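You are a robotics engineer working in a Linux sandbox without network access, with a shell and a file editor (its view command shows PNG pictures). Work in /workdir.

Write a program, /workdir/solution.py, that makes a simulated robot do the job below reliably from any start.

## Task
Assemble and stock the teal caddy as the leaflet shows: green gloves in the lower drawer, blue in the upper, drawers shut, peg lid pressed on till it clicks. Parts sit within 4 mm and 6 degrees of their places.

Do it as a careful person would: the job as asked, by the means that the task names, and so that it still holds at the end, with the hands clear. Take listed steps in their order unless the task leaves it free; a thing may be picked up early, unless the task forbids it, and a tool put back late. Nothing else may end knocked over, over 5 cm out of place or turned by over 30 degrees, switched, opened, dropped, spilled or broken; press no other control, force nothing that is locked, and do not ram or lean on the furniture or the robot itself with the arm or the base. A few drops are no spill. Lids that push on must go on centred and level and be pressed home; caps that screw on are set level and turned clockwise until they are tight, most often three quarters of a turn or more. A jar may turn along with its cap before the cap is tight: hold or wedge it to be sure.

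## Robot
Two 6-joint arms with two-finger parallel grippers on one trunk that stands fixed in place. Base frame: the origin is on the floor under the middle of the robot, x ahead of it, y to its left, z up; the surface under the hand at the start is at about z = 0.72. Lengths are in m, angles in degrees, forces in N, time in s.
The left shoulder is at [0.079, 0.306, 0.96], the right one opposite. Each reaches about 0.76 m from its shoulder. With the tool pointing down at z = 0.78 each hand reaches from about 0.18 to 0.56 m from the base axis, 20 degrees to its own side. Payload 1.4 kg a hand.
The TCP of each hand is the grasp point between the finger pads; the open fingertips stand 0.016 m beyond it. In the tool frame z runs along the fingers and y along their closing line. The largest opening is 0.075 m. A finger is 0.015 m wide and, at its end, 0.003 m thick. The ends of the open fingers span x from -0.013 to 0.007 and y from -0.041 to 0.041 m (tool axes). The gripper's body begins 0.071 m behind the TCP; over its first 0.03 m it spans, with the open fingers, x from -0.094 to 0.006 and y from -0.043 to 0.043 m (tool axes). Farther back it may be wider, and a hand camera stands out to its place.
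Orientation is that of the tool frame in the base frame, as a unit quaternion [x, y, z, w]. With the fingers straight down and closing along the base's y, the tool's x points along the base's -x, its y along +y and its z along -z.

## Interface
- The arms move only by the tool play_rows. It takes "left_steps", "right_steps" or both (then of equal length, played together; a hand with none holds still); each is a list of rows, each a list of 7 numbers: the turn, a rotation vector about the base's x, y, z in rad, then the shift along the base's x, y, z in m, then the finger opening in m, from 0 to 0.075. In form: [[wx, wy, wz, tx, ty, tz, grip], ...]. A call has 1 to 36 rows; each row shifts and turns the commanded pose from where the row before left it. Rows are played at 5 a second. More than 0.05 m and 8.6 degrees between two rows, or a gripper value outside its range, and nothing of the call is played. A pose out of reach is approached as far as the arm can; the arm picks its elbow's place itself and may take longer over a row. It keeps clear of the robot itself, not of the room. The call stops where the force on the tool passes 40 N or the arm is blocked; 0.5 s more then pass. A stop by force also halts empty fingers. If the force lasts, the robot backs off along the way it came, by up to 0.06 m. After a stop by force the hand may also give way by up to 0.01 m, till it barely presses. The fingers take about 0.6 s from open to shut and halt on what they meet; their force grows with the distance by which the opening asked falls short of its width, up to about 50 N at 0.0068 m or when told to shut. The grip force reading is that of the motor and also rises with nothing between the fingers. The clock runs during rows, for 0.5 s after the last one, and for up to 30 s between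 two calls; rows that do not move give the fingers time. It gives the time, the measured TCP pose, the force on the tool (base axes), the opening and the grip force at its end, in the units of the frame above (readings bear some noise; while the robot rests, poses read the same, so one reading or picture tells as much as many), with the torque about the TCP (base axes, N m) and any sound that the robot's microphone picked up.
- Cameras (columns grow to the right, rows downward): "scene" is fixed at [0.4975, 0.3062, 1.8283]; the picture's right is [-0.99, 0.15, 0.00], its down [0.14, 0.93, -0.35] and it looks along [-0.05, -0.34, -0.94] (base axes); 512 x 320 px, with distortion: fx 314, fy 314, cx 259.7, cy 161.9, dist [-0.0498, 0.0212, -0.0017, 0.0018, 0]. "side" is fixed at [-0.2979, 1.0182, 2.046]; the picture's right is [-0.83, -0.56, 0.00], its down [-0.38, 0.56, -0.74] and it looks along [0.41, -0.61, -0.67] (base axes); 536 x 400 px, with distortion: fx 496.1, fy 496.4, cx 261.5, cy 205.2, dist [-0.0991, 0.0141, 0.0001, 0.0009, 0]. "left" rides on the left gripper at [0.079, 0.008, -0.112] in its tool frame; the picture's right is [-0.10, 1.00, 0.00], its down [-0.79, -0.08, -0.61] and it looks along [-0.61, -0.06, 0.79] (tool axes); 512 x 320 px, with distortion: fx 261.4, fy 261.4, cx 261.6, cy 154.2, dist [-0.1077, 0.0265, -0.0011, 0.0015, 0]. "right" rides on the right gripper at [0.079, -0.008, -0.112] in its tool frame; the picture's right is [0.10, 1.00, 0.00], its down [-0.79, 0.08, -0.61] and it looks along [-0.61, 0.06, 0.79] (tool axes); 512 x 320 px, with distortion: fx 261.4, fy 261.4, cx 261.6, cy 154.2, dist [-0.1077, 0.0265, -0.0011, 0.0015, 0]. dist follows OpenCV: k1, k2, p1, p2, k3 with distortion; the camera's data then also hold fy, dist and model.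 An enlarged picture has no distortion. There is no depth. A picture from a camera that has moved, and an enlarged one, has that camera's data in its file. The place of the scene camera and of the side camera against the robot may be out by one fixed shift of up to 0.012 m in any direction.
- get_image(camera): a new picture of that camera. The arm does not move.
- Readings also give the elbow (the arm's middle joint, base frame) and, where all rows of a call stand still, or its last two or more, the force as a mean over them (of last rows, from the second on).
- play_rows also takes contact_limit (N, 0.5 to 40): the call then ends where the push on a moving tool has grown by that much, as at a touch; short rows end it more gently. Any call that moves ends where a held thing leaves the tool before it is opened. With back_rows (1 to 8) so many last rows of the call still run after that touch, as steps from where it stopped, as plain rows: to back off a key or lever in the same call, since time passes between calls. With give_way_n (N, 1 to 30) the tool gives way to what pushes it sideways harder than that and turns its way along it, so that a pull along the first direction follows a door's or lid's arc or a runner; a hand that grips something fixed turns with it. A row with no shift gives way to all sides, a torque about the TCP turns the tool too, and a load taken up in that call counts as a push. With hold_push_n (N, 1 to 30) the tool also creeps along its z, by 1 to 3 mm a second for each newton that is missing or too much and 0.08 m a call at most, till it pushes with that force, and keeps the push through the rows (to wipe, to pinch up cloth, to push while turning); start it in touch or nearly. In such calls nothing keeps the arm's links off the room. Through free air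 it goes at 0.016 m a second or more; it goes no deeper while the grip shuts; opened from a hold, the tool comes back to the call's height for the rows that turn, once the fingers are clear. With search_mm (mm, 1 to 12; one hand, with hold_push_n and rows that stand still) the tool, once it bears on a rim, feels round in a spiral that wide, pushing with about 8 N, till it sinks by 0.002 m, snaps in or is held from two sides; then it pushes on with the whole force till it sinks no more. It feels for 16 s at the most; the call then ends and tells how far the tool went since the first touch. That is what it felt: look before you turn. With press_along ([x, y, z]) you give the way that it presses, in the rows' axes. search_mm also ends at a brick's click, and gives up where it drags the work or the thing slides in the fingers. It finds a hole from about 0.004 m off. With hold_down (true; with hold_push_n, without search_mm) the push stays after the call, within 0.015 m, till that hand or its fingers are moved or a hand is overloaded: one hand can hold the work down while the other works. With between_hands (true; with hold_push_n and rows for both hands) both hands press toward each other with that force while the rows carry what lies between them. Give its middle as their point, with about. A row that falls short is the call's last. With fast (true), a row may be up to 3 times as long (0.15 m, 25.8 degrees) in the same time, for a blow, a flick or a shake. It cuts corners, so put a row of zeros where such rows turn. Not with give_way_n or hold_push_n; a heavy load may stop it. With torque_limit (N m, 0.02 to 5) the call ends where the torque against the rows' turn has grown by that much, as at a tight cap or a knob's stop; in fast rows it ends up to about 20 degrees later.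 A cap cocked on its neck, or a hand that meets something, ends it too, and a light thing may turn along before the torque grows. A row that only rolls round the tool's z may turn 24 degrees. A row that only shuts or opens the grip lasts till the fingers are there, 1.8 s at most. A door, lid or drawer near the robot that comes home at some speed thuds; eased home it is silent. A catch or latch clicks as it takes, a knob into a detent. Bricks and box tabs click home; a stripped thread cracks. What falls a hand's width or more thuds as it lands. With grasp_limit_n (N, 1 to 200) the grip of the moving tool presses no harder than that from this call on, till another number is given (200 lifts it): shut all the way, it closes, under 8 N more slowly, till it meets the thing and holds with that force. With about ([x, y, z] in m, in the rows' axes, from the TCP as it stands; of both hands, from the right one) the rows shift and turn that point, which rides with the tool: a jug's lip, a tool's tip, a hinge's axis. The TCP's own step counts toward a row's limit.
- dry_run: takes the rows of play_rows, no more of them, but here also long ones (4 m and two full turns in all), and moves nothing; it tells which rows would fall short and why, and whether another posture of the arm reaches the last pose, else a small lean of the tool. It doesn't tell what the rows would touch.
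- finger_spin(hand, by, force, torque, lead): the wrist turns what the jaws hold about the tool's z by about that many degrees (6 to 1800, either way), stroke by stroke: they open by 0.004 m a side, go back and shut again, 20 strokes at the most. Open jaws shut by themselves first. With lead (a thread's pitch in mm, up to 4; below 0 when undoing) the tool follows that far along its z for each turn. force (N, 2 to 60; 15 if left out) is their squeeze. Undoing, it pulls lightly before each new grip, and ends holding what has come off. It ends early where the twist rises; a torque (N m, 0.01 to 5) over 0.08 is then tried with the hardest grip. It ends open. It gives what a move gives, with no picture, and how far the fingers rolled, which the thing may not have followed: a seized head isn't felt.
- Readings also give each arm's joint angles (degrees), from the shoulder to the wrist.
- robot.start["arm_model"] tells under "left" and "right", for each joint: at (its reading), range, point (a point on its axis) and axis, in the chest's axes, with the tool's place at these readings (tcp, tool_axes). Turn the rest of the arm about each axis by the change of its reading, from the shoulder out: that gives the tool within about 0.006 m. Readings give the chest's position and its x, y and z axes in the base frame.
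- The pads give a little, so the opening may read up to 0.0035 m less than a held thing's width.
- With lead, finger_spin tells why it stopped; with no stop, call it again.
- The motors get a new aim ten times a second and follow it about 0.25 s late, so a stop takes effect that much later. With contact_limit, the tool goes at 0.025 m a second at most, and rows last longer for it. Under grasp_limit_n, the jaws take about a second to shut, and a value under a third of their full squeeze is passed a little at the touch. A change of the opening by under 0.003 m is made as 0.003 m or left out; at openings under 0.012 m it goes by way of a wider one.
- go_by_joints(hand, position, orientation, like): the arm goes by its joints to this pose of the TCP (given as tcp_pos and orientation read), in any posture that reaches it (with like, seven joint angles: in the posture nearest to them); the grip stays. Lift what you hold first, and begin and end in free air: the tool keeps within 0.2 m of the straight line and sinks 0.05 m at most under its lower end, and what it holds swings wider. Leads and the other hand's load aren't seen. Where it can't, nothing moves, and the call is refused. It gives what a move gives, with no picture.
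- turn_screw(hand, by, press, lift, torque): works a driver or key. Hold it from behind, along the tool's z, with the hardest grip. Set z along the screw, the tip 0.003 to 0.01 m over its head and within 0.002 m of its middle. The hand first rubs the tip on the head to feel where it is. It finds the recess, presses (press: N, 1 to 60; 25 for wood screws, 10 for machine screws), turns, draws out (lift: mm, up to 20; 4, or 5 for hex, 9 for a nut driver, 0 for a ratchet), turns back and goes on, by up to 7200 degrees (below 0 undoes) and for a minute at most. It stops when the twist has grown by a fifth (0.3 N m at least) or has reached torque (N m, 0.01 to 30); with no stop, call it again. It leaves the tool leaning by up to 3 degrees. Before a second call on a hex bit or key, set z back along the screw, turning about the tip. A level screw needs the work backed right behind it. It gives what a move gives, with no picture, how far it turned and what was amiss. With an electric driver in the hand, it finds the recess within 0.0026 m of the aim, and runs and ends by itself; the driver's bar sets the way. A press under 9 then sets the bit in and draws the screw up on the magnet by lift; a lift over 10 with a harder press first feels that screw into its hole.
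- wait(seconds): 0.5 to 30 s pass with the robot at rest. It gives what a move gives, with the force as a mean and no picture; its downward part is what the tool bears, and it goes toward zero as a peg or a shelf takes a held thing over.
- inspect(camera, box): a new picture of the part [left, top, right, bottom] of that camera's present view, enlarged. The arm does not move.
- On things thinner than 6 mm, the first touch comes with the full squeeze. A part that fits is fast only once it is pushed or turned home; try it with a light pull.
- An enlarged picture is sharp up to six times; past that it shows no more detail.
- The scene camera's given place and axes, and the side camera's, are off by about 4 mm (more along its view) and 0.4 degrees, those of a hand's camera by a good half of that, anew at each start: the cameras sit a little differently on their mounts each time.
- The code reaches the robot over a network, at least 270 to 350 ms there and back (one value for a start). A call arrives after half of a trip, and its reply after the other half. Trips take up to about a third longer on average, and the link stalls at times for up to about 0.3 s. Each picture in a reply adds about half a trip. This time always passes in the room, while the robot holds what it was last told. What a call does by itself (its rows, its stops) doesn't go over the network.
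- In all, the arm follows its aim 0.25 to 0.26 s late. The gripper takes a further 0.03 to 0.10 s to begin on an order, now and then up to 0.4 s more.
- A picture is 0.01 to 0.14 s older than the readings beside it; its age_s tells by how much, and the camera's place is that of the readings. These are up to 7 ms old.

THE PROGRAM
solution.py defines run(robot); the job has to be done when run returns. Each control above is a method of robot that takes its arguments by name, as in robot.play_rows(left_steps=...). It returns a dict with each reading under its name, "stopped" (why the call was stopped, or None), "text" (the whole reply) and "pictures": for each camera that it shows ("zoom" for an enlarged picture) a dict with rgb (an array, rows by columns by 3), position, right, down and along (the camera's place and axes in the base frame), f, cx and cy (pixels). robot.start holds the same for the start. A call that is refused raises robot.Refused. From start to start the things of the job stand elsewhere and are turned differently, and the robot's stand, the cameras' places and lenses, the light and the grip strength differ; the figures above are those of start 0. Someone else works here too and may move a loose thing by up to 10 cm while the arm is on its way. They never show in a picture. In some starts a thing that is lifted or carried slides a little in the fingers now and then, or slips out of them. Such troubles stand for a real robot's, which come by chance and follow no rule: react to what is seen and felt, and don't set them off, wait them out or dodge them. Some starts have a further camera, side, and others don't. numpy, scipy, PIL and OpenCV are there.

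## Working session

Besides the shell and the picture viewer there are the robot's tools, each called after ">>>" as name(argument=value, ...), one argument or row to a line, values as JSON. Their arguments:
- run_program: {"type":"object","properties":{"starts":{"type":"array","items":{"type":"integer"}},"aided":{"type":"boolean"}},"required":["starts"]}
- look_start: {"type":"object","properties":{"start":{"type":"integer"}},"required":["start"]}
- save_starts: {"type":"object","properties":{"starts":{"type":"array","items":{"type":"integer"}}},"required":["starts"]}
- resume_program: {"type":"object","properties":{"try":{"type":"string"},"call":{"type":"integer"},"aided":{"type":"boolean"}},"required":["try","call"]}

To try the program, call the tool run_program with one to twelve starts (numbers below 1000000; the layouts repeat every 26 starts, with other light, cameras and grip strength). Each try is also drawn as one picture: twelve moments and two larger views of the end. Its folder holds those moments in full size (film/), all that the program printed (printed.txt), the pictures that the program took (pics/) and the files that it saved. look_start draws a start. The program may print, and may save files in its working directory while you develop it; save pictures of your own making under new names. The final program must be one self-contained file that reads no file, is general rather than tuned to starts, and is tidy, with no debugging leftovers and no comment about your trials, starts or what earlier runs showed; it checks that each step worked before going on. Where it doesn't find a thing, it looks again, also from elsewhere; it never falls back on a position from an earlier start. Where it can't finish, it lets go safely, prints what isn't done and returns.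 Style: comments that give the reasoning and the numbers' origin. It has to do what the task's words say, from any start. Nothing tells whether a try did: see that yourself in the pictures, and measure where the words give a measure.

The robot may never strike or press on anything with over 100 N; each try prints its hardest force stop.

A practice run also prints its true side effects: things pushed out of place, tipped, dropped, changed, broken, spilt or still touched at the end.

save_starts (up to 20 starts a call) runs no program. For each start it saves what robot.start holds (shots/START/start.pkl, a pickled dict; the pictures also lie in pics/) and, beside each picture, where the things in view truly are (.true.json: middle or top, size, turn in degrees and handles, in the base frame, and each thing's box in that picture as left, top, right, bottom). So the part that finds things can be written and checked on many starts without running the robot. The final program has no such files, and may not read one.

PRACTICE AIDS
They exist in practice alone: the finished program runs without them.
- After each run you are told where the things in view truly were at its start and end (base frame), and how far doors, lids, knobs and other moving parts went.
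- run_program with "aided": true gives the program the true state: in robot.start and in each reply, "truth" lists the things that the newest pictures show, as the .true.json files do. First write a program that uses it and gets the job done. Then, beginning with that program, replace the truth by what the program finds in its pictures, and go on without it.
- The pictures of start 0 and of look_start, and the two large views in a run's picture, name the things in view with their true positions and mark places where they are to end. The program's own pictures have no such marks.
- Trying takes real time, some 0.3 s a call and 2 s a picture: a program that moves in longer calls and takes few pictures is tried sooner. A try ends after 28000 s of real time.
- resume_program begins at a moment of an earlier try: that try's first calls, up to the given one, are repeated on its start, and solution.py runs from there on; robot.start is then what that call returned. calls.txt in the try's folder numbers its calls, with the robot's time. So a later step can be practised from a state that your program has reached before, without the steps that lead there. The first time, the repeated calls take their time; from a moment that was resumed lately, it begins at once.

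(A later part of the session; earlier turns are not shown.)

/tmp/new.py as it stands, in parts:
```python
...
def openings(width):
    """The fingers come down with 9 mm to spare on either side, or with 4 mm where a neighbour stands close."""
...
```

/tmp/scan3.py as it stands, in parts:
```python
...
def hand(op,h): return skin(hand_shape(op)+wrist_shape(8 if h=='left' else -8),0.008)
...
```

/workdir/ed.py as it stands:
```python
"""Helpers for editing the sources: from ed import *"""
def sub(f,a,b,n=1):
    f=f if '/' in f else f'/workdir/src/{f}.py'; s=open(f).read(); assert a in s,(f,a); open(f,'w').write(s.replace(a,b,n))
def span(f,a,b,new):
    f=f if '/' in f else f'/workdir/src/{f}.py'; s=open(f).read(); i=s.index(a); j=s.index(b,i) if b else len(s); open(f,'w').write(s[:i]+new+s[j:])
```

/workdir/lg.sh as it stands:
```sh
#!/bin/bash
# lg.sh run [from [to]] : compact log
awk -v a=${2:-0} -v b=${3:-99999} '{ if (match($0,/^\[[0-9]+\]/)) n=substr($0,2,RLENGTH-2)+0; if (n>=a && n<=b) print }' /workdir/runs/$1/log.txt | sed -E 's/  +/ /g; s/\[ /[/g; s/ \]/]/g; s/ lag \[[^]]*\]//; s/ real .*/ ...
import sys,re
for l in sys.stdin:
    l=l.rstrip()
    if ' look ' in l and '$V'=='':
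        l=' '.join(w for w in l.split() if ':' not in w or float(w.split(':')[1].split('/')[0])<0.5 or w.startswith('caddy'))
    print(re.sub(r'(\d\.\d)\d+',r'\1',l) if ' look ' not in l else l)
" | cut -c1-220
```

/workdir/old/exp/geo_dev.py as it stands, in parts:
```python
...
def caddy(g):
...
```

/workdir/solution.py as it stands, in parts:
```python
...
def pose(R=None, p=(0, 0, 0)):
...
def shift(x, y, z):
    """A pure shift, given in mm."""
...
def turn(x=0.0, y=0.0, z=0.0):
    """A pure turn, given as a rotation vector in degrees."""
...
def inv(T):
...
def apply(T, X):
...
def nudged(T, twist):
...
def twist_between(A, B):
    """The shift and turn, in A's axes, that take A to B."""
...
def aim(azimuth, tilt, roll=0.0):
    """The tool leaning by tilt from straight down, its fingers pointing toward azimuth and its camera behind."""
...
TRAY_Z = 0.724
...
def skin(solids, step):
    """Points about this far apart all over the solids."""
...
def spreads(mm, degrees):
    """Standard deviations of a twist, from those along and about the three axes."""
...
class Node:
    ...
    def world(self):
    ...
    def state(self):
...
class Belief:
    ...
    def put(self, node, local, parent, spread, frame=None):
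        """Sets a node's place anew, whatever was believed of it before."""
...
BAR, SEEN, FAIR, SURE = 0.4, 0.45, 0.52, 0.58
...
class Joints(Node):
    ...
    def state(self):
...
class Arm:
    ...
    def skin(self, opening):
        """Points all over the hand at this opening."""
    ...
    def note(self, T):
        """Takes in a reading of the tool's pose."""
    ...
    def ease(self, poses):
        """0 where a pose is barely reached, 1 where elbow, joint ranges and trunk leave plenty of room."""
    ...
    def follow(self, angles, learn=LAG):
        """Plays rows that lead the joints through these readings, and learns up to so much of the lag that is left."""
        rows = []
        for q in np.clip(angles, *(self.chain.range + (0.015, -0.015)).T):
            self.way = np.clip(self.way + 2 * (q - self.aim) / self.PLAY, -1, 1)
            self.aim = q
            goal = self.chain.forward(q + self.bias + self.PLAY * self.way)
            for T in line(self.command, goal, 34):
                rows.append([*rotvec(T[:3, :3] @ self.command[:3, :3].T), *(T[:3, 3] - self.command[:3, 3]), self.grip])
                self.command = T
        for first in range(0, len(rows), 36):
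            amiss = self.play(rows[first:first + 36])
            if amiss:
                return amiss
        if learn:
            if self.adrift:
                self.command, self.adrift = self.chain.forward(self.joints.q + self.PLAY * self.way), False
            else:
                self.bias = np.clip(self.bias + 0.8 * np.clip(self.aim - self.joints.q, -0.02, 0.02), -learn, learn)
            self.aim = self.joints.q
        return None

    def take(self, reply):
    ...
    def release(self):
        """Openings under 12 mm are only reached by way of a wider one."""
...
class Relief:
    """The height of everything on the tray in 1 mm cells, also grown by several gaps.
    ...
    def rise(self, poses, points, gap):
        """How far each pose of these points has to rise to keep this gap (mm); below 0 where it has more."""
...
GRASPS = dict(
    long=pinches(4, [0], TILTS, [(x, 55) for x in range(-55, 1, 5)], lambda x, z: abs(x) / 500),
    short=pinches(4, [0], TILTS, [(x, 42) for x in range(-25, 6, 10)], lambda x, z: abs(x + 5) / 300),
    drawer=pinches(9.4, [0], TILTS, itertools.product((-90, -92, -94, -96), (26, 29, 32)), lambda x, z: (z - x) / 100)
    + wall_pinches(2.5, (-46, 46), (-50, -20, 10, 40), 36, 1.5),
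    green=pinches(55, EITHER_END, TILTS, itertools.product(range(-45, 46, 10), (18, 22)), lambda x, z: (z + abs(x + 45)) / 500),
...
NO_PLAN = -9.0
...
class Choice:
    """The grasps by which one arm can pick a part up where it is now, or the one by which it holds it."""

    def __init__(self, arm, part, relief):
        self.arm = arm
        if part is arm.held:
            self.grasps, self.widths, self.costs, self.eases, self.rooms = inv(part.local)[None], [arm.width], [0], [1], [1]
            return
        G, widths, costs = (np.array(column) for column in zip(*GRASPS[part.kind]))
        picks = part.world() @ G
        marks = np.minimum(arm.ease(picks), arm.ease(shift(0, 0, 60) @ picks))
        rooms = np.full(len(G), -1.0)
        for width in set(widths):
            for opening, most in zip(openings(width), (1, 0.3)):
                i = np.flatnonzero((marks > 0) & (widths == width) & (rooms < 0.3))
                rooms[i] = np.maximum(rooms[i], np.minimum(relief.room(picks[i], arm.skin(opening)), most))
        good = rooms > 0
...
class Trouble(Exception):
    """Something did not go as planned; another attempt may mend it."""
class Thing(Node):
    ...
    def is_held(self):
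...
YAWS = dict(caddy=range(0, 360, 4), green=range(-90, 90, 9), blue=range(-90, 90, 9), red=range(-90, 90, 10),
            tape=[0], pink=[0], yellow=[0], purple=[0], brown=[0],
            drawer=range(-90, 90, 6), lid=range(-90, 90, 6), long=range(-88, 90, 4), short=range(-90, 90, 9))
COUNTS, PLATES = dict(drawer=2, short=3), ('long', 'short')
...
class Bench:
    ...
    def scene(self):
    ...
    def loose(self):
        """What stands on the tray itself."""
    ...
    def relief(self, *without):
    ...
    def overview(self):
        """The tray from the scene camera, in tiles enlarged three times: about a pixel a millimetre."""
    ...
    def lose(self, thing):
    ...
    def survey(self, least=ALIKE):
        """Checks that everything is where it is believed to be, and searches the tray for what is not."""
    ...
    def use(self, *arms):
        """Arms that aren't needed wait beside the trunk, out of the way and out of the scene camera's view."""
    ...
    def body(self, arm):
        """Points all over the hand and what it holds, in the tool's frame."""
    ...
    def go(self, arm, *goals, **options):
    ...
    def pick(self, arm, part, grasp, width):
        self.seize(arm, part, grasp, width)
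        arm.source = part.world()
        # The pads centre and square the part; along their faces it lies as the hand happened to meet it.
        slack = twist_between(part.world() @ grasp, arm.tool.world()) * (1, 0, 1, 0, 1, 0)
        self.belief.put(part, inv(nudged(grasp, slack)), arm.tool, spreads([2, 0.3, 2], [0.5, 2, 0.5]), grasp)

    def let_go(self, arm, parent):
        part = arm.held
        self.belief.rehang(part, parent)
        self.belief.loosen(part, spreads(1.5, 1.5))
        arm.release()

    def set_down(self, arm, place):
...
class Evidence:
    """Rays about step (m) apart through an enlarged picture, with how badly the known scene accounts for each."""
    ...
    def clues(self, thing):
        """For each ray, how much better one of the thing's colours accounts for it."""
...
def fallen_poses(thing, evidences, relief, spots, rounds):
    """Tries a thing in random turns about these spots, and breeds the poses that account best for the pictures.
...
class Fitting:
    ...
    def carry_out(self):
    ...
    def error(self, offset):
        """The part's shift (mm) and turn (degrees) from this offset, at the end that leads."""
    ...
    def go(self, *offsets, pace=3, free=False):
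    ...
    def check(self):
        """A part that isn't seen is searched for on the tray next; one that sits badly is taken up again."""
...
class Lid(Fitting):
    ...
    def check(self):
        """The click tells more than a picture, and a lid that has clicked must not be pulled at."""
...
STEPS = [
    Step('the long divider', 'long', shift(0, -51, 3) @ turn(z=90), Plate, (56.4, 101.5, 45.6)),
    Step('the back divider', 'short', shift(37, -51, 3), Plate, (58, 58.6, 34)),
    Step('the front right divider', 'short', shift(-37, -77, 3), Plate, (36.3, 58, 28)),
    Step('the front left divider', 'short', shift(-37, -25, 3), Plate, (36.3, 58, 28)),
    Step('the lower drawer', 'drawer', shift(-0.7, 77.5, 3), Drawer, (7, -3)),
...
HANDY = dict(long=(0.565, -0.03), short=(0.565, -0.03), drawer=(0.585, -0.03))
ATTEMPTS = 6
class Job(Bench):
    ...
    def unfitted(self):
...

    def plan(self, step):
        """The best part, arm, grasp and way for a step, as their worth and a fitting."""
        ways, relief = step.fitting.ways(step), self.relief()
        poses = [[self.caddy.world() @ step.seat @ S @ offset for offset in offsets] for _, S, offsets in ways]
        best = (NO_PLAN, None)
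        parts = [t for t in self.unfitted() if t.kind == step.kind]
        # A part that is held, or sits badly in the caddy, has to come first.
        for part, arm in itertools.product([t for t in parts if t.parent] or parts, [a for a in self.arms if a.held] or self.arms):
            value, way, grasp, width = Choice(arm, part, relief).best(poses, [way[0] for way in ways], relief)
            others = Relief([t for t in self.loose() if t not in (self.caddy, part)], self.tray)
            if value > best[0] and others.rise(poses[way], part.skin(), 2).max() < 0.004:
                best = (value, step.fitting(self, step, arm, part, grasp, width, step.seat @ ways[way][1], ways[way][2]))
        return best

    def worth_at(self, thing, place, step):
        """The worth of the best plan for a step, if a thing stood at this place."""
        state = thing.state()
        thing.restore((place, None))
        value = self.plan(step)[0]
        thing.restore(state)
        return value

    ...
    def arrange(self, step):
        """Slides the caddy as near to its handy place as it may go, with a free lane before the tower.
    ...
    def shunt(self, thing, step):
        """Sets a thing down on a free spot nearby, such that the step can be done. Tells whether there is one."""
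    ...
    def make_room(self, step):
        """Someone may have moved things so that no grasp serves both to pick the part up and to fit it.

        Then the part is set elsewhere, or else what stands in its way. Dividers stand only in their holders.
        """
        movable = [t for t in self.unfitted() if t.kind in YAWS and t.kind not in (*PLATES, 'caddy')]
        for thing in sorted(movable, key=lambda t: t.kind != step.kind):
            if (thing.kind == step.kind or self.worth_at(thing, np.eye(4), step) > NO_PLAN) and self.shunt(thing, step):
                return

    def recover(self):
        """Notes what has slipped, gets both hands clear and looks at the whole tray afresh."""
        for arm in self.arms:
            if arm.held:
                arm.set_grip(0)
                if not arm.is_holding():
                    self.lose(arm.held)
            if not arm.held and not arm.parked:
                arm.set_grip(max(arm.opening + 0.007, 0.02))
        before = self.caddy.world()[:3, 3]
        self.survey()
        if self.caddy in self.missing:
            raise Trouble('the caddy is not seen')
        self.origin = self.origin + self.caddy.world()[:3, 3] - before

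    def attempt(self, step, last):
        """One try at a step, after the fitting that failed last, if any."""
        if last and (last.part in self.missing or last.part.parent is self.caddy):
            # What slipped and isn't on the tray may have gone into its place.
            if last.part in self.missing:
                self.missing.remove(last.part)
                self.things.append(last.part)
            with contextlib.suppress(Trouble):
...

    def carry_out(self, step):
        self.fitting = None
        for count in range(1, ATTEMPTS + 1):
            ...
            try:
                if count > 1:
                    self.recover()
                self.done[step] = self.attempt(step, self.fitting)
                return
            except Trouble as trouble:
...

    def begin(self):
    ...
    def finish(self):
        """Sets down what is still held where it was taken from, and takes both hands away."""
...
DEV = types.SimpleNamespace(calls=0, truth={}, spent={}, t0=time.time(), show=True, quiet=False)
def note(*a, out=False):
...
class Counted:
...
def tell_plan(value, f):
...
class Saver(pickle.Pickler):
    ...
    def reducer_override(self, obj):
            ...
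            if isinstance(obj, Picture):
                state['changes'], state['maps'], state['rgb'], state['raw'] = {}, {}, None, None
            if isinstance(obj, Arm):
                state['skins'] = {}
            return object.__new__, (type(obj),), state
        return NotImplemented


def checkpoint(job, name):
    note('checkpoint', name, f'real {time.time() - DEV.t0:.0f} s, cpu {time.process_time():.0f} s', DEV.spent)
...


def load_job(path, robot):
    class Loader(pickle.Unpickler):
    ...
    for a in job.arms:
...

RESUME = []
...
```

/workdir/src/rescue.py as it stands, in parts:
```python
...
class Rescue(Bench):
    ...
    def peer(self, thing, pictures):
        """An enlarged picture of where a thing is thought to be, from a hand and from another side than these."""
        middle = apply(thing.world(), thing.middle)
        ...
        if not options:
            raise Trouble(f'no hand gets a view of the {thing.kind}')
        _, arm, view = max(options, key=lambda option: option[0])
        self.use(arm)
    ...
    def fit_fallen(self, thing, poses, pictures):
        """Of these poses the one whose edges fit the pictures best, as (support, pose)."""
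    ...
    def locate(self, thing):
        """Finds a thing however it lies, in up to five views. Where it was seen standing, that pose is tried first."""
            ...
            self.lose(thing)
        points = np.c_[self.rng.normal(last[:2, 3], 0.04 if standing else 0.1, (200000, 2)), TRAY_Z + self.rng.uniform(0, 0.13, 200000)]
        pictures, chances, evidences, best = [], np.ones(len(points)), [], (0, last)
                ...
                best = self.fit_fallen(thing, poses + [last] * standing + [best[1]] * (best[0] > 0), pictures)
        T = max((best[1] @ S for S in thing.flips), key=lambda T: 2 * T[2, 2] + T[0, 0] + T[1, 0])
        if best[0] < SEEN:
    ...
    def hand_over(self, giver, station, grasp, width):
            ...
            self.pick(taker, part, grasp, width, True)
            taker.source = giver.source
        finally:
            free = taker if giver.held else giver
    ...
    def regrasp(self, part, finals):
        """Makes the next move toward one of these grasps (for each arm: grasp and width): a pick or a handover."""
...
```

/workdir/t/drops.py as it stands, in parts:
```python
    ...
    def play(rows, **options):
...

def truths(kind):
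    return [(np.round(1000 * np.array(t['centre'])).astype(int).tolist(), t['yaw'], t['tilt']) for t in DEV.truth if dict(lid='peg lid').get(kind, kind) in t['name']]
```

```bash
cd /workdir && cat > /tmp/e1.py <<'EOF'
from ed import *
# ---- bench.pick
span('bench', "        arm.source = part.world()\n        # The pads centre", "    def let_go", '''        # The pads centre and square the part; along their faces it lies as the hand happened to meet it.
        grasp = nudged(grasp, twist_between(part.world() @ grasp, arm.tool.world()) * (1, 0, 1, 0, 1, 0))
        if axial:
            # Of the ways to name its ends, that one is kept in which the grasp is nearest to a usual one.
            usual = np.array([G for G, _, _ in GRASPS[part.kind]])
            grasp = min((S @ grasp for S in part.flips), key=lambda G: np.abs((G - usual) * (1, 1, 1, 20)).sum((1, 2)).min())
        self.belief.put(part, inv(grasp), arm.tool, spreads([2, 0.3, 2], [0.5, 2, 0.5]), grasp)
        arm.source = part.world()

''')
# ---- Choice
sub('plan', '''    """The grasps by which one arm can pick a part up where it is now, or the one by which it holds it."""

    def __init__(self, arm, part, relief):
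        self.arm = arm
        if part is arm.held:
            self.grasps, self.widths, self.costs, self.eases, self.rooms = inv(part.local)[None], [arm.width], [0], [1], [1]
            return
''', '''    """The grasps by which one arm can pick a part up where it is now, or the one by which it holds it or is to hold it."""

    def __init__(self, arm, part, relief, grasp=None, width=None):
        self.arm = arm
        if part is arm.held and grasp is None:
            grasp, width = inv(part.local), arm.width
        if width:
            self.grasps, self.widths, self.costs, self.eases, self.rooms = grasp[None], [width], [0], [1], [1]
            return
''')
# ---- Job
span('job', "    def plan(self, step):", "    def worth_at", '''    def courses(self, step):
        """For each way to end a step, the poses that its part goes through; and the ways' costs."""
        ways = step.fitting.ways(step)
        return [[self.caddy.world() @ step.seat @ S @ offset for offset in offsets] for _, S, offsets in ways], [way[0] for way in ways]

    def parts(self, step):
        """A part that is held, has tumbled or sits badly in the caddy has to come first."""
        parts = [t for t in self.unfitted() if t.kind == step.kind]
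        return [t for t in parts if t.is_held()] or [t for t in parts if t.parent] or parts

    def plan(self, step):
        """The best part, arm, grasp and way for a step, as their worth and a fitting."""
        (poses, costs), relief, best = self.courses(step), self.relief(), (NO_PLAN, None)
        for part, arm in itertools.product(self.parts(step), [a for a in self.arms if a.held] or self.arms):
            value, way, grasp, width = Choice(arm, part, relief).best(poses, costs, relief)
            others = Relief([t for t in self.loose() if t not in (self.caddy, part)], self.tray)
            if value > best[0] and others.rise(poses[way], part.skin(), 2).max() < 0.004:
                _, S, offsets = step.fitting.ways(step)[way]
                best = (value, step.fitting(self, step, arm, part, grasp, width, step.seat @ S, offsets))
        return best

    def finals(self, step, part):
        """For each arm, the better grasps (with their widths) by which it could do a step, however it came by them."""
        (poses, costs), relief = self.courses(step), self.relief(part)
        sample = [GRASPS[part.kind][k] for k in self.rng.permutation(len(GRASPS[part.kind]))[:240 // len(part.flips)]]
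        rated = [(Choice(arm, part, relief, G, width).best(poses, costs, relief)[0] - cost, arm, G, width)
                 for arm in self.arms for G, width, cost in sample]
        rated.sort(key=lambda option: -option[0])
        note('finals', *[f'{value:.2f}{arm.hand[0]}' for value, arm, _, _ in rated[:60:3]])  #dev
        return {arm: [(S @ G, width) for value, a, G, width in rated if a is arm and value > max(rated[0][0] - 0.6, NO_PLAN / 2)
                      for S in part.flips][:60] for arm in self.arms}

''')
sub('job', '''Dividers stand only in their holders.
        """
        movable = [t for t in self.unfitted() if t.kind in YAWS and t.kind not in (*PLATES, 'caddy')]
        for thing in sorted(movable, key=lambda t: t.kind != step.kind):
            if (thing.kind == step.kind or self.worth_at(thing, np.eye(4), step) > NO_PLAN) and self.shunt(thing, step):
                return
''', '''Dividers stand only in their holders.
        Tells whether anything was moved.
        """
        movable = [t for t in self.unfitted() if t.kind in YAWS and t.kind not in (*PLATES, 'caddy')]
        return any((thing in self.parts(step) or self.worth_at(thing, np.eye(4), step) > NO_PLAN) and self.shunt(thing, step)
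                   for thing in sorted(movable, key=lambda t: t.kind != step.kind))
''')
sub('job', '''        before = self.caddy.world()[:3, 3]
        self.survey()
''', '''        for thing in [t for t in self.things if t.parent is self.tray]:
            self.lose(thing)
        before = self.caddy.world()[:3, 3]
        self.survey()
''')
span('job', "    def attempt(self, step, last):", "    def carry_out(self, step):\n        self.fitting", '''    def has_landed(self, fitting):
        """A part that slipped near its place and isn't on the tray may have gone into it."""
        part = fitting.part
        if part in self.missing and np.linalg.norm(fitting.error(np.eye(4))[:2]) < 100:
            self.missing.remove(part)
            self.things.append(part)
        elif part.parent is not self.caddy:
            return False
        with contextlib.suppress(Trouble):
            fitting.check()
            return True
        return False

    def prepare(self, step):
        """A fitting for the step, after what it takes to have one."""
        if step.kind in HANDY and all(t.parent is not self.caddy for t in self.unfitted()):
            self.arrange(step)
        for _ in range(5):
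            value, fitting = self.plan(step)
            if fitting:
                tell_plan(value, fitting)  #dev
                return fitting
            if not self.parts(step):
                raise Trouble('the part is not seen')
            if not self.make_room(step):
                part = self.parts(step)[0]
                checkpoint(self, 'regrasp')  #dev
                self.regrasp(part, self.finals(step, part))
        raise Trouble('neither arm can bring the part to its place')

    def attempt(self, step, again):
        if again:
            self.recover()
            if self.fitting and self.has_landed(self.fitting):
                return
            # From above, a part that lies askew may pass for one that stands.
            for thing in self.missing + [t for t in self.loose() if self.fitting and t is self.fitting.part]:
                self.locate(thing)
        self.fitting = self.prepare(step)
        self.fitting.carry_out()

''')
sub('job', '''                if count > 1:
                    self.recover()
                self.done[step] = self.attempt(step, self.fitting)
''', '''                self.attempt(step, count > 1)
                self.done[step] = self.fitting
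''')
# ---- rescue
sub('rescue', '''from a hand and from another side than these."""''', '''from a hand and from another side than these, or None."""''')
sub('rescue', '''            raise Trouble(f'no hand gets a view of the {thing.kind}')
''', '''            return None
''')
span('rescue', "        points = np.c_[self.rng.normal(last", "        T = max((best[1] @ S", '''        # What slips lands near the hand, but may roll anywhere.
        places = np.vstack([self.rng.normal(last[:2, 3], 0.07, (100000, 2)),
                            self.rng.uniform(-1, 1, (100000, 2)) * (0.22, 0.42) + self.tray.world()[:2, 3]])
        points = np.c_[places, TRAY_Z + self.rng.uniform(0, 0.13, len(places))]
        pictures, chances, evidences, best, picture = [], np.ones(len(points)), [], (0, last), self.overview()
        while picture:
            pictures.append(picture)
            evidences.append(Evidence(picture, thing, self.scene()))
            chances *= evidences[-1].clues(points)
            spots = self.rng.choice(points, 1200, p=chances ** 2 / np.sum(chances ** 2))
            crowds = (np.linalg.norm(spots[:, None] - spots, axis=2) < 0.04).sum(1)
            thing.local = last if standing and len(pictures) == 1 else pose(None, spots[crowds.argmax()] - thing.middle)
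            checkpoint(self, 'fallen', (thing, pictures, evidences, spots, truths(thing.kind)))  #dev
            if len(pictures) > 1:
                poses = fallen_poses(thing, evidences, self.relief(), spots, self.rng) if len(pictures) > 2 else []
                best = self.fit_fallen(thing, poses + [last] * standing + [best[1]] * (best[0] > 0), pictures)
            picture = len(pictures) < 5 and best[0] < 0.62 and self.peer(thing, pictures)
''')
sub('rescue', '''            taker.source = giver.source
''', '''            # Should it have to be put back, it is laid down as this hand holds it.
            tool = pose(aim(0, 25)[:3, :3], apply(giver.source, part.middle))
            taker.source = shift(0, 0, 1000 * self.relief().rise([tool], self.body(taker), 2)[0]) @ tool @ part.local
''')
# ---- debug
span('debug', "def checkpoint(job, name):", "def load_job", '''def truths(kind):
    return [(np.round(1000 * np.array(t['centre'])).astype(int).tolist(), t['yaw'], t['tilt']) for t in DEV.truth or [] if dict(lid='peg lid').get(kind, kind) in t['name']]


def checkpoint(job, name, extra=None):
    note('checkpoint', name, f'real {time.time() - DEV.t0:.0f} s, cpu {time.process_time():.0f} s', DEV.spent)
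    DEV.keep, job.extra, job.truth = extra[1] if extra else [], extra, DEV.truth
    with open(f'{"fk" if extra else "ck"}{DEV.calls:03d}.pkl', 'wb') as f:
        Saver(f).dump(job)
    job.extra = None


''')
sub('debug', "state['changes'], state['maps'], state['rgb'], state['raw'] = {}, {}, None, None", '''state['changes'], state['maps'], state['raw'] = {}, {}, None
                if obj not in DEV.keep:
                    state['rgb'] = None''')
sub('debug', "state['skins'] = {}", "state['skins'] = {}\n                state.pop('play', None)")
span('/workdir/t/drops.py', "\n\ndef truths", None, "")
EOF
python3 /tmp/e1.py && cat > t/drop2.py <<'EOF'
def run(robot):
    """One step with a drop that makes the part tumble, then the program's own recovery."""
    seed = int(abs(robot.start['left_tcp_pos'][1] * 1e4 + robot.start['right_tcp_pos'][2] * 1e6))
    rng = np.random.default_rng(seed)
    robot = Counted(robot)
    if RESUME:
        job = load_job(min(RESUME, key=lambda r: abs(r[0] - robot.start['clock']))[1], robot)
        step = STEPS[job.chosen]
    else:
        job = Job(robot)
        job.begin()
        job.chosen = KINDS[seed % len(KINDS)]
        step = STEPS[job.chosen]
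        for k in {1: [0], 2: [0], 3: [0], 5: [4], 9: [8]}.get(job.chosen, []):
            job.carry_out(STEPS[k])
        if step.kind not in HANDY:
            job.arrange(STEPS[4])
        f = job.fitting = job.prepare(step)
        try:
            job.use(f.arm)
            job.pick(f.arm, f.part, f.grasp, f.width)
            arm, start = f.arm, f.arm.tool.world()
            lift = 25 + 25 * rng.random() + 15 * (step.kind in PLATES)
            job.go(arm, shift(0, 0, lift) @ start, pace=10)
            for _ in range(200):
                a = rng.uniform(0, 2 * math.pi)
                lean = rng.uniform(15, 35) if step.kind not in PLATES else rng.uniform(0, 10)
                T = shift(*rng.normal(0, 25, 2), lift) @ start
                T = pose(turn(lean * math.cos(a), lean * math.sin(a))[:3, :3] @ T[:3, :3], T[:3, 3])
                if arm.ease([T])[0] > 0.1 and job.relief().rise([T], job.body(arm), 4)[0] < 0:
                    job.go(arm, T, pace=10)
                    break
            arm.release()
            arm.play([[0] * 6 + [arm.grip]] * 4)
            note('DROPPED', step.name, truths(step.kind), out=True)
        except Trouble as t:
            note('TROUBLE before the drop', t, out=True)
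        checkpoint(job, 'dropped')
    for count in range(2, ATTEMPTS + 1):
        job.belief.bar = BAR - 0.04 * (count - 1)
        try:
            job.attempt(step, not (RESUME and count == 2 and globals().get('DIRECT')))
            note('DONE', step.name, 'in attempt', count, truths(step.kind), out=True)
            break
        except Trouble as t:
            note('TROUBLE', t, out=True)
            checkpoint(job, 'trouble')
    checkpoint(job, 'end')
    job.finish()
EOF
python3 build.py t/drop2.py 'KINDS=[0,1,2]' && python3 -m pyflakes solution.py 2>/dev/null | head
```

```text
(no output)
```

>>> run_program(
  starts=[244,245,246],
  aided=true,
)

```text
start 244: the program crashed; ended at 709 s after 192 calls; force stops 0; side effects: none; picture: runs/037_start244/film.png
truly, at the start (base frame, m): long divider middle [0.57, -0.21, 0.753], turned 0.0 degrees; short divider middle [0.405, -0.07, 0.747], turned -90.0 degrees; short divider middle [0.405, -0.112, 0.747], turned -90.0 degrees; short divider middle [0.405, -0.154, 0.747], turned -90.0 degrees; white drawer middle [0.565, 0.32, 0.746], turned -90.0 degrees; white drawer middle [0.565, 0.193, 0.746], turned -90.0 degrees; green glove bundle middle [0.38, 0.325, 0.734], turned -90.0 degrees; blue glove bundle middle [0.38, 0.23, 0.734], turned -90.0 degrees; plaster tape roll middle [0.355, 0.15, 0.736], turned -90.0 degrees; pink lotion bottle middle [0.43, -0.335, 0.78], turned -90.0 degrees; red dressing carton middle [0.43, -0.255, 0.764], turned -90.0 degrees; brown antiseptic bottle middle [0.345, -0.205, 0.763], turned -90.0 degrees; yellow cotton bud tub middle [0.345, -0.27, 0.764], turned -90.0 degrees; purple gauze roll middle [0.345, -0.34, 0.761], turned -90.0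 degrees; peg lid middle [0.575, -0.31, 0.746], turned -90.0 degrees; grey parts tray middle [0.48, -0.005, 0.729], turned -90.0 degrees
truly, at the end (base frame, m): long divider middle [0.569, -0.175, 0.733], turned 0.0 degrees; short divider middle [0.405, -0.07, 0.747], turned -90.0 degrees; short divider middle [0.405, -0.112, 0.747], turned -90.0 degrees; short divider middle [0.405, -0.154, 0.747], turned -90.0 degrees; white drawer middle [0.565, 0.32, 0.746], turned -90.0 degrees; white drawer middle [0.565, 0.193, 0.746], turned -90.0 degrees; green glove bundle middle [0.38, 0.325, 0.734], turned -90.0 degrees; blue glove bundle middle [0.38, 0.23, 0.734], turned -90.0 degrees; plaster tape roll middle [0.355, 0.15, 0.736], turned -90.0 degrees; pink lotion bottle middle [0.43, -0.335, 0.78], turned -90.0 degrees; red dressing carton middle [0.43, -0.255, 0.764], turned -90.0 degrees; brown antiseptic bottle middle [0.345, -0.205, 0.763], turned -90.0 degrees; yellow cotton bud tub middle [0.345, -0.27, 0.764], turned -90.0 degrees; purple gauze roll middle [0.345, -0.34, 0.761], turned -90.0 degrees; peg lid middle [0.575, -0.31, 0.746], turned -90.0 degrees; loose stack of plastic gloves middle [0.584, -0.498, 0.723], its own corners [[0.527, -0.431, 0.722], [0.524, -0.564, 0.723], [0.664, -0.554, 0.723], [0.644, -0.423, 0.722]], 100% lying open
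[36] DROPPED the long divider [([569, -175, 733], 0.0, 75)]
[68] TROUBLE the part is not seen
[96] TROUBLE the part is not seen
[125] TROUBLE the part is not seen
[167] TROUBLE the fingers shut to 0.0 mm on the long
Traceback (most recent call last):
  File "solution.py", line 2632, in run
    job.attempt(step, not (RESUME and count == 2 and globals().get('DIRECT')))
    ~~~~~~~~~~~^^^^^^^^^^^^^^^^^^^^^^^^^^^^^^^^^^^^^^^^^^^^^^^^^^^^^^^^^^^^^^^
  File "solution.py", line 2384, in attempt
    self.fitting = self.prepare(step)
                   ~~~~~~~~~~~~^^^^^^
  File "solution.py", line 2373, in prepare
    self.regrasp(part, self.finals(step, part))
    ~~~~~~~~~~~~^^^^^^^^^^^^^^^^^^^^^^^^^^^^^^^
  File "solution.py", line 1864, in regrasp
    picks = self.picks(part, any_pinches(part, 8000, self.rng))
  File "solution.py", line 1799, in picks
    for opening, most in zip(openings(width), (1, 0.3) * (share > 0.1)):
                                              ~~~~~~~~~^~~~~~~~~~~~~~~
TypeError: can't multiply sequence by non-int of type 'numpy.bool'

start 245: the program crashed; ended at 215 s after 76 calls; force stops 0; side effects: none; picture: runs/037_start245/film.png
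truly, at the start (base frame, m): long divider middle [0.62, -0.31, 0.753], turned 0.0 degrees; short divider middle [0.455, -0.17, 0.747], turned -90.0 degrees; short divider middle [0.455, -0.212, 0.747], turned -90.0 degrees; short divider middle [0.455, -0.254, 0.747], turned -90.0 degrees; white drawer middle [0.615, 0.22, 0.746], turned -90.0 degrees; white drawer middle [0.615, 0.093, 0.746], turned -90.0 degrees; green glove bundle middle [0.43, 0.225, 0.734], turned -90.0 degrees; blue glove bundle middle [0.43, 0.13, 0.734], turned -90.0 degrees; plaster tape roll middle [0.405, 0.05, 0.736], turned -90.0 degrees; pink lotion bottle middle [0.48, -0.435, 0.78], turned -90.0 degrees; red dressing carton middle [0.48, -0.355, 0.764], turned -90.0 degrees; brown antiseptic bottle middle [0.395, -0.305, 0.763], turned -90.0 degrees; yellow cotton bud tub middle [0.395, -0.37, 0.764], turned -90.0 degrees; purple gauze roll middle [0.395, -0.44, 0.761], turned -90.0 degrees; peg lid middle [0.625, -0.41, 0.746], turned -90.0 degrees; grey parts tray middle [0.53, -0.105, 0.729], turned -90.0 degrees
truly, at the end (base frame, m): long divider middle [0.627, -0.311, 0.74], turned 1.0 degrees; short divider middle [0.455, -0.17, 0.747], turned -90.0 degrees; short divider middle [0.455, -0.212, 0.747], turned -90.0 degrees; short divider middle [0.455, -0.254, 0.747], turned -90.0 degrees; white drawer middle [0.615, 0.22, 0.746], turned -90.0 degrees; white drawer middle [0.615, 0.093, 0.746], turned -90.0 degrees; green glove bundle middle [0.43, 0.225, 0.734], turned -90.0 degrees; blue glove bundle middle [0.43, 0.13, 0.734], turned -90.0 degrees; plaster tape roll middle [0.405, 0.05, 0.736], turned -90.0 degrees; pink lotion bottle middle [0.48, -0.435, 0.78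], turned -90.0 degrees; red dressing carton middle [0.48, -0.355, 0.764], turned -90.0 degrees; brown antiseptic bottle middle [0.395, -0.305, 0.763], turned -90.0 degrees; yellow cotton bud tub middle [0.395, -0.37, 0.764], turned -90.0 degrees; purple gauze roll middle [0.395, -0.44, 0.761], turned -90.0 degrees; peg lid middle [0.625, -0.41, 0.746], turned -90.0 degrees; loose stack of plastic gloves middle [0.634, -0.598, 0.723], its own corners [[0.577, -0.531, 0.722], [0.574, -0.664, 0.723], [0.714, -0.654, 0.723], [0.694, -0.523, 0.722]], 100% lying open
[52] DROPPED the long divider [([627, -311, 740], 1.0, 90)]
Traceback (most recent call last):
  File "solution.py", line 2632, in run
    job.attempt(step, not (RESUME and count == 2 and globals().get('DIRECT')))
    ~~~~~~~~~~~^^^^^^^^^^^^^^^^^^^^^^^^^^^^^^^^^^^^^^^^^^^^^^^^^^^^^^^^^^^^^^^
  File "solution.py", line 2384, in attempt
    self.fitting = self.prepare(step)
                   ~~~~~~~~~~~~^^^^^^
  File "solution.py", line 2373, in prepare
    self.regrasp(part, self.finals(step, part))
    ~~~~~~~~~~~~^^^^^^^^^^^^^^^^^^^^^^^^^^^^^^^
  File "solution.py", line 1864, in regrasp
    picks = self.picks(part, any_pinches(part, 8000, self.rng))
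  File "solution.py", line 1799, in picks
    for opening, most in zip(openings(width), (1, 0.3) * (share > 0.1)):
                                              ~~~~~~~~~^~~~~~~~~~~~~~~
TypeError: can't multiply sequence by non-int of type 'numpy.bool'

start 246: the program crashed; ended at 136 s after 57 calls; force stops 0; side effects: none; picture: runs/037_start246/film.png
truly, at the start (base frame, m): long divider middle [0.57, -0.21, 0.753], turned 0.0 degrees; short divider middle [0.405, -0.07, 0.747], turned -90.0 degrees; short divider middle [0.405, -0.112, 0.747], turned -90.0 degrees; short divider middle [0.405, -0.154, 0.747], turned -90.0 degrees; white drawer middle [0.565, 0.32, 0.746], turned -90.0 degrees; white drawer middle [0.565, 0.193, 0.746], turned -90.0 degrees; green glove bundle middle [0.38, 0.325, 0.734], turned -90.0 degrees; blue glove bundle middle [0.38, 0.23, 0.734], turned -90.0 degrees; plaster tape roll middle [0.355, 0.15, 0.736], turned -90.0 degrees; pink lotion bottle middle [0.43, -0.335, 0.78], turned -90.0 degrees; red dressing carton middle [0.43, -0.255, 0.764], turned -90.0 degrees; brown antiseptic bottle middle [0.345, -0.205, 0.763], turned -90.0 degrees; yellow cotton bud tub middle [0.345, -0.27, 0.764], turned -90.0 degrees; purple gauze roll middle [0.345, -0.34, 0.761], turned -90.0 degrees; peg lid middle [0.575, -0.31, 0.746], turned -90.0 degrees; grey parts tray middle [0.48, -0.005, 0.729], turned -90.0 degrees
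truly, at the end (base frame, m): long divider middle [0.558, -0.236, 0.742], turned 0.0 degrees; short divider middle [0.405, -0.07, 0.747], turned -90.0 degrees; short divider middle [0.405, -0.112, 0.747], turned -90.0 degrees; short divider middle [0.405, -0.154, 0.747], turned -90.0 degrees; white drawer middle [0.565, 0.32, 0.746], turned -90.0 degrees; white drawer middle [0.565, 0.193, 0.746], turned -90.0 degrees; green glove bundle middle [0.38, 0.325, 0.734], turned -90.0 degrees; blue glove bundle middle [0.38, 0.23, 0.734], turned -90.0 degrees; plaster tape roll middle [0.355, 0.15, 0.736], turned -90.0 degrees; pink lotion bottle middle [0.43, -0.335, 0.78], turned -90.0 degrees; red dressing carton middle [0.43, -0.255, 0.764], turned -90.0 degrees; brown antiseptic bottle middle [0.345, -0.205, 0.763], turned -90.0 degrees; yellow cotton bud tub middle [0.345, -0.27, 0.764], turned -90.0 degrees; purple gauze roll middle [0.345, -0.34, 0.761], turned -90.0 degrees; peg lid middle [0.575, -0.31, 0.746], turned -90.0 degrees; grey parts tray middle [0.48, -0.005, 0.729], turned -90.0 degrees
[36] DROPPED the long divider [([558, -236, 742], 0.0, 86)]
Traceback (most recent call last):
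  File "solution.py", line 2632, in run
    job.attempt(step, not (RESUME and count == 2 and globals().get('DIRECT')))
    ~~~~~~~~~~~^^^^^^^^^^^^^^^^^^^^^^^^^^^^^^^^^^^^^^^^^^^^^^^^^^^^^^^^^^^^^^^
  File "solution.py", line 2384, in attempt
    self.fitting = self.prepare(step)
                   ~~~~~~~~~~~~^^^^^^
  File "solution.py", line 2373, in prepare
    self.regrasp(part, self.finals(step, part))
    ~~~~~~~~~~~~^^^^^^^^^^^^^^^^^^^^^^^^^^^^^^^
  File "solution.py", line 1864, in regrasp
    picks = self.picks(part, any_pinches(part, 8000, self.rng))
  File "solution.py", line 1799, in picks
    for opening, most in zip(openings(width), (1, 0.3) * (share > 0.1)):
                                              ~~~~~~~~~^~~~~~~~~~~~~~~
TypeError: can't multiply sequence by non-int of type 'numpy.bool'
```

```bash
cd /workdir && python3 - <<'EOF'
from ed import *
sub('rescue', "zip(openings(width), (1, 0.3) * (share > 0.1)):", "zip(openings(width), (1, 0.3)) if share > 0.1 else ():")
EOF
./lg.sh 037_start244 36 170 | grep -v ' tcp \|route top\|checkpoint' | cut -c1-260; for s in 245 246; do ./lg.sh 037_start$s 36 | grep -v ' tcp \|route top\|checkpoint' | cut -c1-260; done; ls runs/037_start244
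```

```text
[36] DROPPED the long divider [([569, -175, 733], 0.0, 75)]
[45] lost blue 0.6 1.7
[45] found blue 0.6 [380.5 230.9] 0.1
[45] left long 0.6 5.4
[45] left long 0.4 2.9
[45] left long 0.4 2.8
[45] left long 0.3 2.3
[45] left long 0.6 5.4
[45] left long 0.4 2.9
[45] left long 0.4 2.8
[45] left long 0.3 2.3
[54] look left caddy:0.73/195
[55] fallen long
[59] look right caddy:0.49/118
[60] fallen long 0.3:[530. -184. 745.]/28 0.4:[545. -186. 749.]/17 0.4:[544. -186. 749.]/18 0.3:[523. -188. 749.]/156 0.4:[542. -190. 753.]/19 0.3:[523. -187. 748.]/158 0.4:[544. -191. 754.]/18 0.4:[541. -183. 748.]/13
[63] look left caddy:0.86/155
[64] fallen long 0.3:[507. -184. 731.]/119 0.2:[527. -178. 746.]/158 0.2:[525. -180. 745.]/161 0.3:[508. -185. 732.]/117 0.2:[508. -186. 734.]/120 0.5:[518. -176. 734.]/134 0.3:[525. -180. 747.]/166 0.3:[503. -180. 736.]
[67] look right caddy:0.80/230
[68] fallen long 0.3:[533. -181. 738.]/45 0.4:[532. -178. 735.]/49 0.4:[532. -181. 738.]/45 0.3:[532. -179. 737.]/41 0.3:[532. -179. 738.]/49 0.3:[536. -181. 738.]/55 0.3:[515. -186. 731.]/122 0.2:[525. -183. 744.]/24 0.
[68] located long 0.4 [569.4 -184.1 802.0] tilt 47.3 [([569, -175, 733], 0.0, 75)]
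[68] TROUBLE the part is not seen
[76] lost blue 0.6 2.3
[76] found blue 0.6 [382.7 232.2] 0.0
[76] left long 0.3 3.1
[76] left long 0.4 2.9
[76] left long 0.4 2.8
[76] left long 0.3 1.8
[76] left long 0.3 3.1
[76] left long 0.4 2.9
[76] left long 0.4 2.8
[76] left long 0.3 1.8
[84] look right caddy:0.75/202
[85] fallen long
[88] look left caddy:0.87/117
[89] fallen long 0.0:[258. -327. 805.]/66 0.0:[258. -327. 805.]/64 0.0:[257. -323. 805.]/66 0.0:[253. -326. 805.]/74 0.0:[258. -326. 804.]/66 0.0:[257. -324. 807.]/64 0.0:[252. -325. 804.]/80 0.0:[258. -327. 805.]/68
[92] look right caddy:0.57/153
[93] fallen long 0.3:[535. -179. 740.]/44 0.3:[537. -181. 743.]/46 0.2:[534. -183. 736.]/43 0.3:[534. -180. 740.]/41 0.4:[538. -192. 764.]/27 0.4:[537. -192. 764.]/27 0.3:[539. -184. 751.]/29 0.4:[539. -192. 765.]/26
[95] look right caddy:0.86/245
[96] fallen long 0.2:[517. -193. 727.]/116 0.2:[518. -189. 729.]/118 0.2:[516. -191. 728.]/110 0.2:[533. -183. 751.]/29 0.2:[532. -182. 749.]/30 0.2:[532. -183. 752.]/27 0.2:[529. -181. 747.]/34 0.3:[517. -186. 734.]/47 
[96] located long 0.3 [569.4 -184.2 802.0] tilt 25.9 [([569, -175, 733], 0.0, 75)]
[96] TROUBLE the part is not seen
[104] lost blue 0.6 0.0
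[104] found blue 0.6 [383.2 232.0] -0.0
[104] left long 0.4 2.9
[104] left long 0.4 2.9
[104] left long 0.3 1.8
[104] left long 0.4 2.9
[104] left long 0.4 2.9
[104] left long 0.3 1.8
[112] look right caddy:0.66/189
[113] fallen long
[117] look left caddy:0.81/191
[118] fallen long 0.5:[560. -168. 753.]/166 0.4:[557. -164. 754.]/162 0.5:[558. -167. 754.]/164 0.5:[538. -168. 752.]/168 0.4:[560. -167. 755.]/166 0.4:[562. -168. 755.]/164 0.3:[557. -162. 755.]/154 0.4:[536. -164. 753.
[120] look left caddy:0.93/167
[121] fallen long 0.3:[519. -168. 753.]/15 0.5:[517. -168. 754.]/14 0.2:[517. -178. 738.]/143 0.4:[516. -173. 751.]/175 0.2:[519. -176. 738.]/156 0.5:[515. -167. 754.]/16 0.2:[522. -175. 740.]/165 0.3:[521. -174. 740.]/1
[124] look right caddy:0.60/101 brown:0.45/20 short:0.45/11
[125] fallen long 0.3:[522. -177. 727.]/131 0.2:[520. -184. 730.]/139 0.3:[523. -176. 727.]/126 0.3:[528. -175. 733.]/128 0.2:[526. -185. 732.]/148 0.2:[526. -184. 731.]/140 0.2:[529. -184. 735.]/137 0.2:[519. -185. 732.
[125] located long 0.4 [569.4 -184.2 802.0] tilt 15.8 [([569, -175, 733], 0.0, 75)]
[125] TROUBLE the part is not seen
[133] lost blue 0.6 1.1
[133] found blue 0.6 [383.2 231.6] 0.0
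[133] left long 0.4 2.9
[133] left long 0.4 2.9
[133] left long 0.3 1.8
[133] left long 0.4 2.9
[133] left long 0.4 2.9
[133] left long 0.3 1.8
[142] look left caddy:0.78/197
[143] fallen long
[147] look right caddy:0.53/148
[148] fallen long 0.4:[550. -191. 754.]/21 0.4:[549. -188. 750.]/25 0.4:[553. -191. 754.]/21 0.4:[550. -191. 754.]/22 0.5:[572. -186. 750.]/22 0.3:[549. -182. 741.]/34 0.4:[552. -190. 754.]/21 0.4:[536. -191. 754.]/159
[151] look left caddy:0.89/176
[152] fallen long 0.3:[521. -175. 733.]/34 0.3:[539. -193. 758.]/17 0.2:[521. -183. 742.]/30 0.4:[519. -176. 733.]/44 0.2:[521. -180. 740.]/22 0.2:[532. -189. 752.]/26 0.2:[517. -173. 732.]/36 0.5:[519. -176. 734.]/48 0.
[155] look right caddy:0.78/146 drawer:0.40/11 pink:0.45/38
[156] fallen long 0.4:[541. -179. 736.]/132 0.3:[541. -179. 737.]/127 0.3:[540. -180. 737.]/134 0.4:[542. -178. 736.]/131 0.2:[544. -183. 743.]/152 0.4:[539. -179. 736.]/133 0.2:[541. -179. 736.]/143 0.4:[541. -180. 737.
[156] located long 0.5 [572.3 -191.3 754.3] tilt 20.2 [([569, -175, 733], 0.0, 75)]
[156] plan the long divider right 0.7 turn 0.0 last 0.0 at [-10. 0. 55.] azimuth 0 tilt 55
[159] look left caddy:0.81/162 long:0.30/18
[159] watch 0.5 0.5 [495.1 43.3 971.2]
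[162] look right caddy:0.83/326
[165] reconsider long 0.4 0.3
[165] look right caddy:0.86/314 long:0.40/60
[167] TROUBLE the fingers shut to 0.0 mm on the long
[39] look right caddy:0.82/246
[39] caddy [0.3 3.0 0.1 -0. 0.0 0.6] guess [-0.7 -0.6 0.8 -0.1 0.1 -0.1] [(598, -133, 777, -107.0, 0)]
[42] look right caddy:0.81/175
[42] slid [-0.1 3.5 0.1 -0.0 0.0 0.7] [(598, -133, 776, -107.0, 0)]
[42] plan the long divider right 1.2 turn 0.0 last 0.0 at [-45. 0. 55.] azimuth 0 tilt 30
[44] look right caddy:0.85/148
[46] look right caddy:0.85/162
[52] DROPPED the long divider [([627, -311, 740], 1.0, 90)]
[59] left long 0.4 3.7
[59] left long 0.4 3.6
[59] left long 0.4 2.4
[59] left long 0.4 3.7
[59] left long 0.4 3.6
[59] left long 0.4 2.4
[65] look right caddy:0.84/184
[66] fallen long
[68] look right caddy:0.84/222
[69] fallen long 0.4:[621. -311. 749.]/145 0.4:[622. -308. 755.]/141 0.4:[620. -305. 760.]/147 0.3:[621. -312. 746.]/144 0.4:[621. -309. 753.]/145 0.3:[625. -311. 750.]/144 0.4:[622. -310. 751.]/146 0.4:[622. -304. 760.]
[71] look right caddy:0.86/149
[72] fallen long 0.3:[614. -339. 740.]/35 0.3:[608. -336. 740.]/44 0.3:[609. -337. 740.]/41 0.3:[609. -337. 740.]/41 0.2:[616. -341. 738.]/44 0.2:[611. -335. 745.]/38 0.3:[608. -336. 745.]/42 0.2:[616. -339. 739.]/36 0.4
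[75] look right caddy:0.68/56 short:0.26/10
[76] fallen long 0.9:[625. -313. 740.]/90 0.9:[625. -313. 740.]/90 0.9:[625. -313. 740.]/90 0.9:[625. -313. 740.]/90 0.9:[625. -313. 740.]/90 0.9:[625. -313. 740.]/90 0.7:[624. -315. 740.]/86 0.9:[625. -313. 740.]/90 0.4
[76] located long 0.9 [625.2 -313.4 739.7] tilt 89.7 [([627, -311, 740], 1.0, 90)]
[76] finals 1.2r 1.2r 1.2r 1.2r 1.2r 1.2r 1.2r 1.2r 1.2r 1.2r 1.1r 1.0r 0.9r 0.7r 0.6r 0.6r 0.5r 0.5r 0.4r 0.3r
[36] DROPPED the long divider [([558, -236, 742], 0.0, 86)]
[45] lost blue 0.7 1.2
[45] lost lid 0.6 2.5
[45] found blue 0.7 [372.5 230.8] 0.0
[45] found lid 0.6 [567.1 -306.2] 0.0
[45] left lid 0.5 4.5
[45] left lid 0.4 3.1
[45] left long 0.5 3.7
[45] left long 0.5 3.1
[45] left long 0.5 3.1
[45] left long 0.4 2.9
[45] left long 0.4 2.7
[45] left long 0.5 3.7
[45] left long 0.5 3.1
[45] left long 0.5 3.1
[45] left long 0.4 2.9
[45] left long 0.4 2.7
[53] look right caddy:0.74/132 pink:0.48/11
[54] fallen long
[56] look right caddy:0.79/149
[57] fallen long 0.3:[552. -233. 746.]/127 0.3:[552. -237. 750.]/130 0.3:[552. -236. 752.]/130 0.6:[554. -239. 733.]/126 0.5:[554. -228. 758.]/132 0.3:[553. -232. 749.]/127 0.5:[554. -228. 757.]/131 0.5:[553. -237. 737.]
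[57] located long 0.6 [553.6 -238.6 733.5] tilt 54.0 [([558, -236, 742], 0.0, 86)]
[57] finals 1.2r 1.2r 1.1r 1.0r 1.0r 0.8r 0.7r 0.6r 0.6r 0.5r 0.5r 0.5r 0.4r 0.4r 0.3r 0.2r 0.0r -0.0r -0.1r -0.3r
calls.txt
ck036.pkl
ck068.pkl
ck096.pkl
ck125.pkl
ck167.pkl
ck192.pkl
film
film.png
fk051.pkl
fk055.pkl
fk060.pkl
fk064.pkl
fk068.pkl
fk082.pkl
fk085.pkl
fk089.pkl
fk093.pkl
fk096.pkl
fk110.pkl
fk113.pkl
fk118.pkl
fk121.pkl
fk125.pkl
fk139.pkl
fk143.pkl
fk148.pkl
fk152.pkl
fk156.pkl
fk183.pkl
fk187.pkl
fk192.pkl
log.txt
looks.pkl
o009_survey.jpg
o011_left.jpg
o013_left.jpg
o015_left.jpg
o017_left.jpg
o020_right.jpg
o022_right.jpg
o024_right.jpg
o026_right.jpg
o028_right.jpg
o030_right.jpg
o045_survey.jpg
o054_left.jpg
o059_right.jpg
o063_left.jpg
o067_right.jpg
o068_fallen.jpg
o076_survey.jpg
o084_right.jpg
o088_left.jpg
o092_right.jpg
o095_right.jpg
o096_fallen.jpg
o104_survey.jpg
o112_right.jpg
o117_left.jpg
o120_left.jpg
o124_right.jpg
o125_fallen.jpg
o133_survey.jpg
o142_left.jpg
o147_right.jpg
o151_left.jpg
o155_right.jpg
o156_fallen.jpg
o159_left.jpg
o162_right.jpg
o165_right.jpg
o177_survey.jpg
o186_left.jpg
o191_right.jpg
o192_fallen.jpg
pics
printed.txt
replies.pkl
solution.py
```

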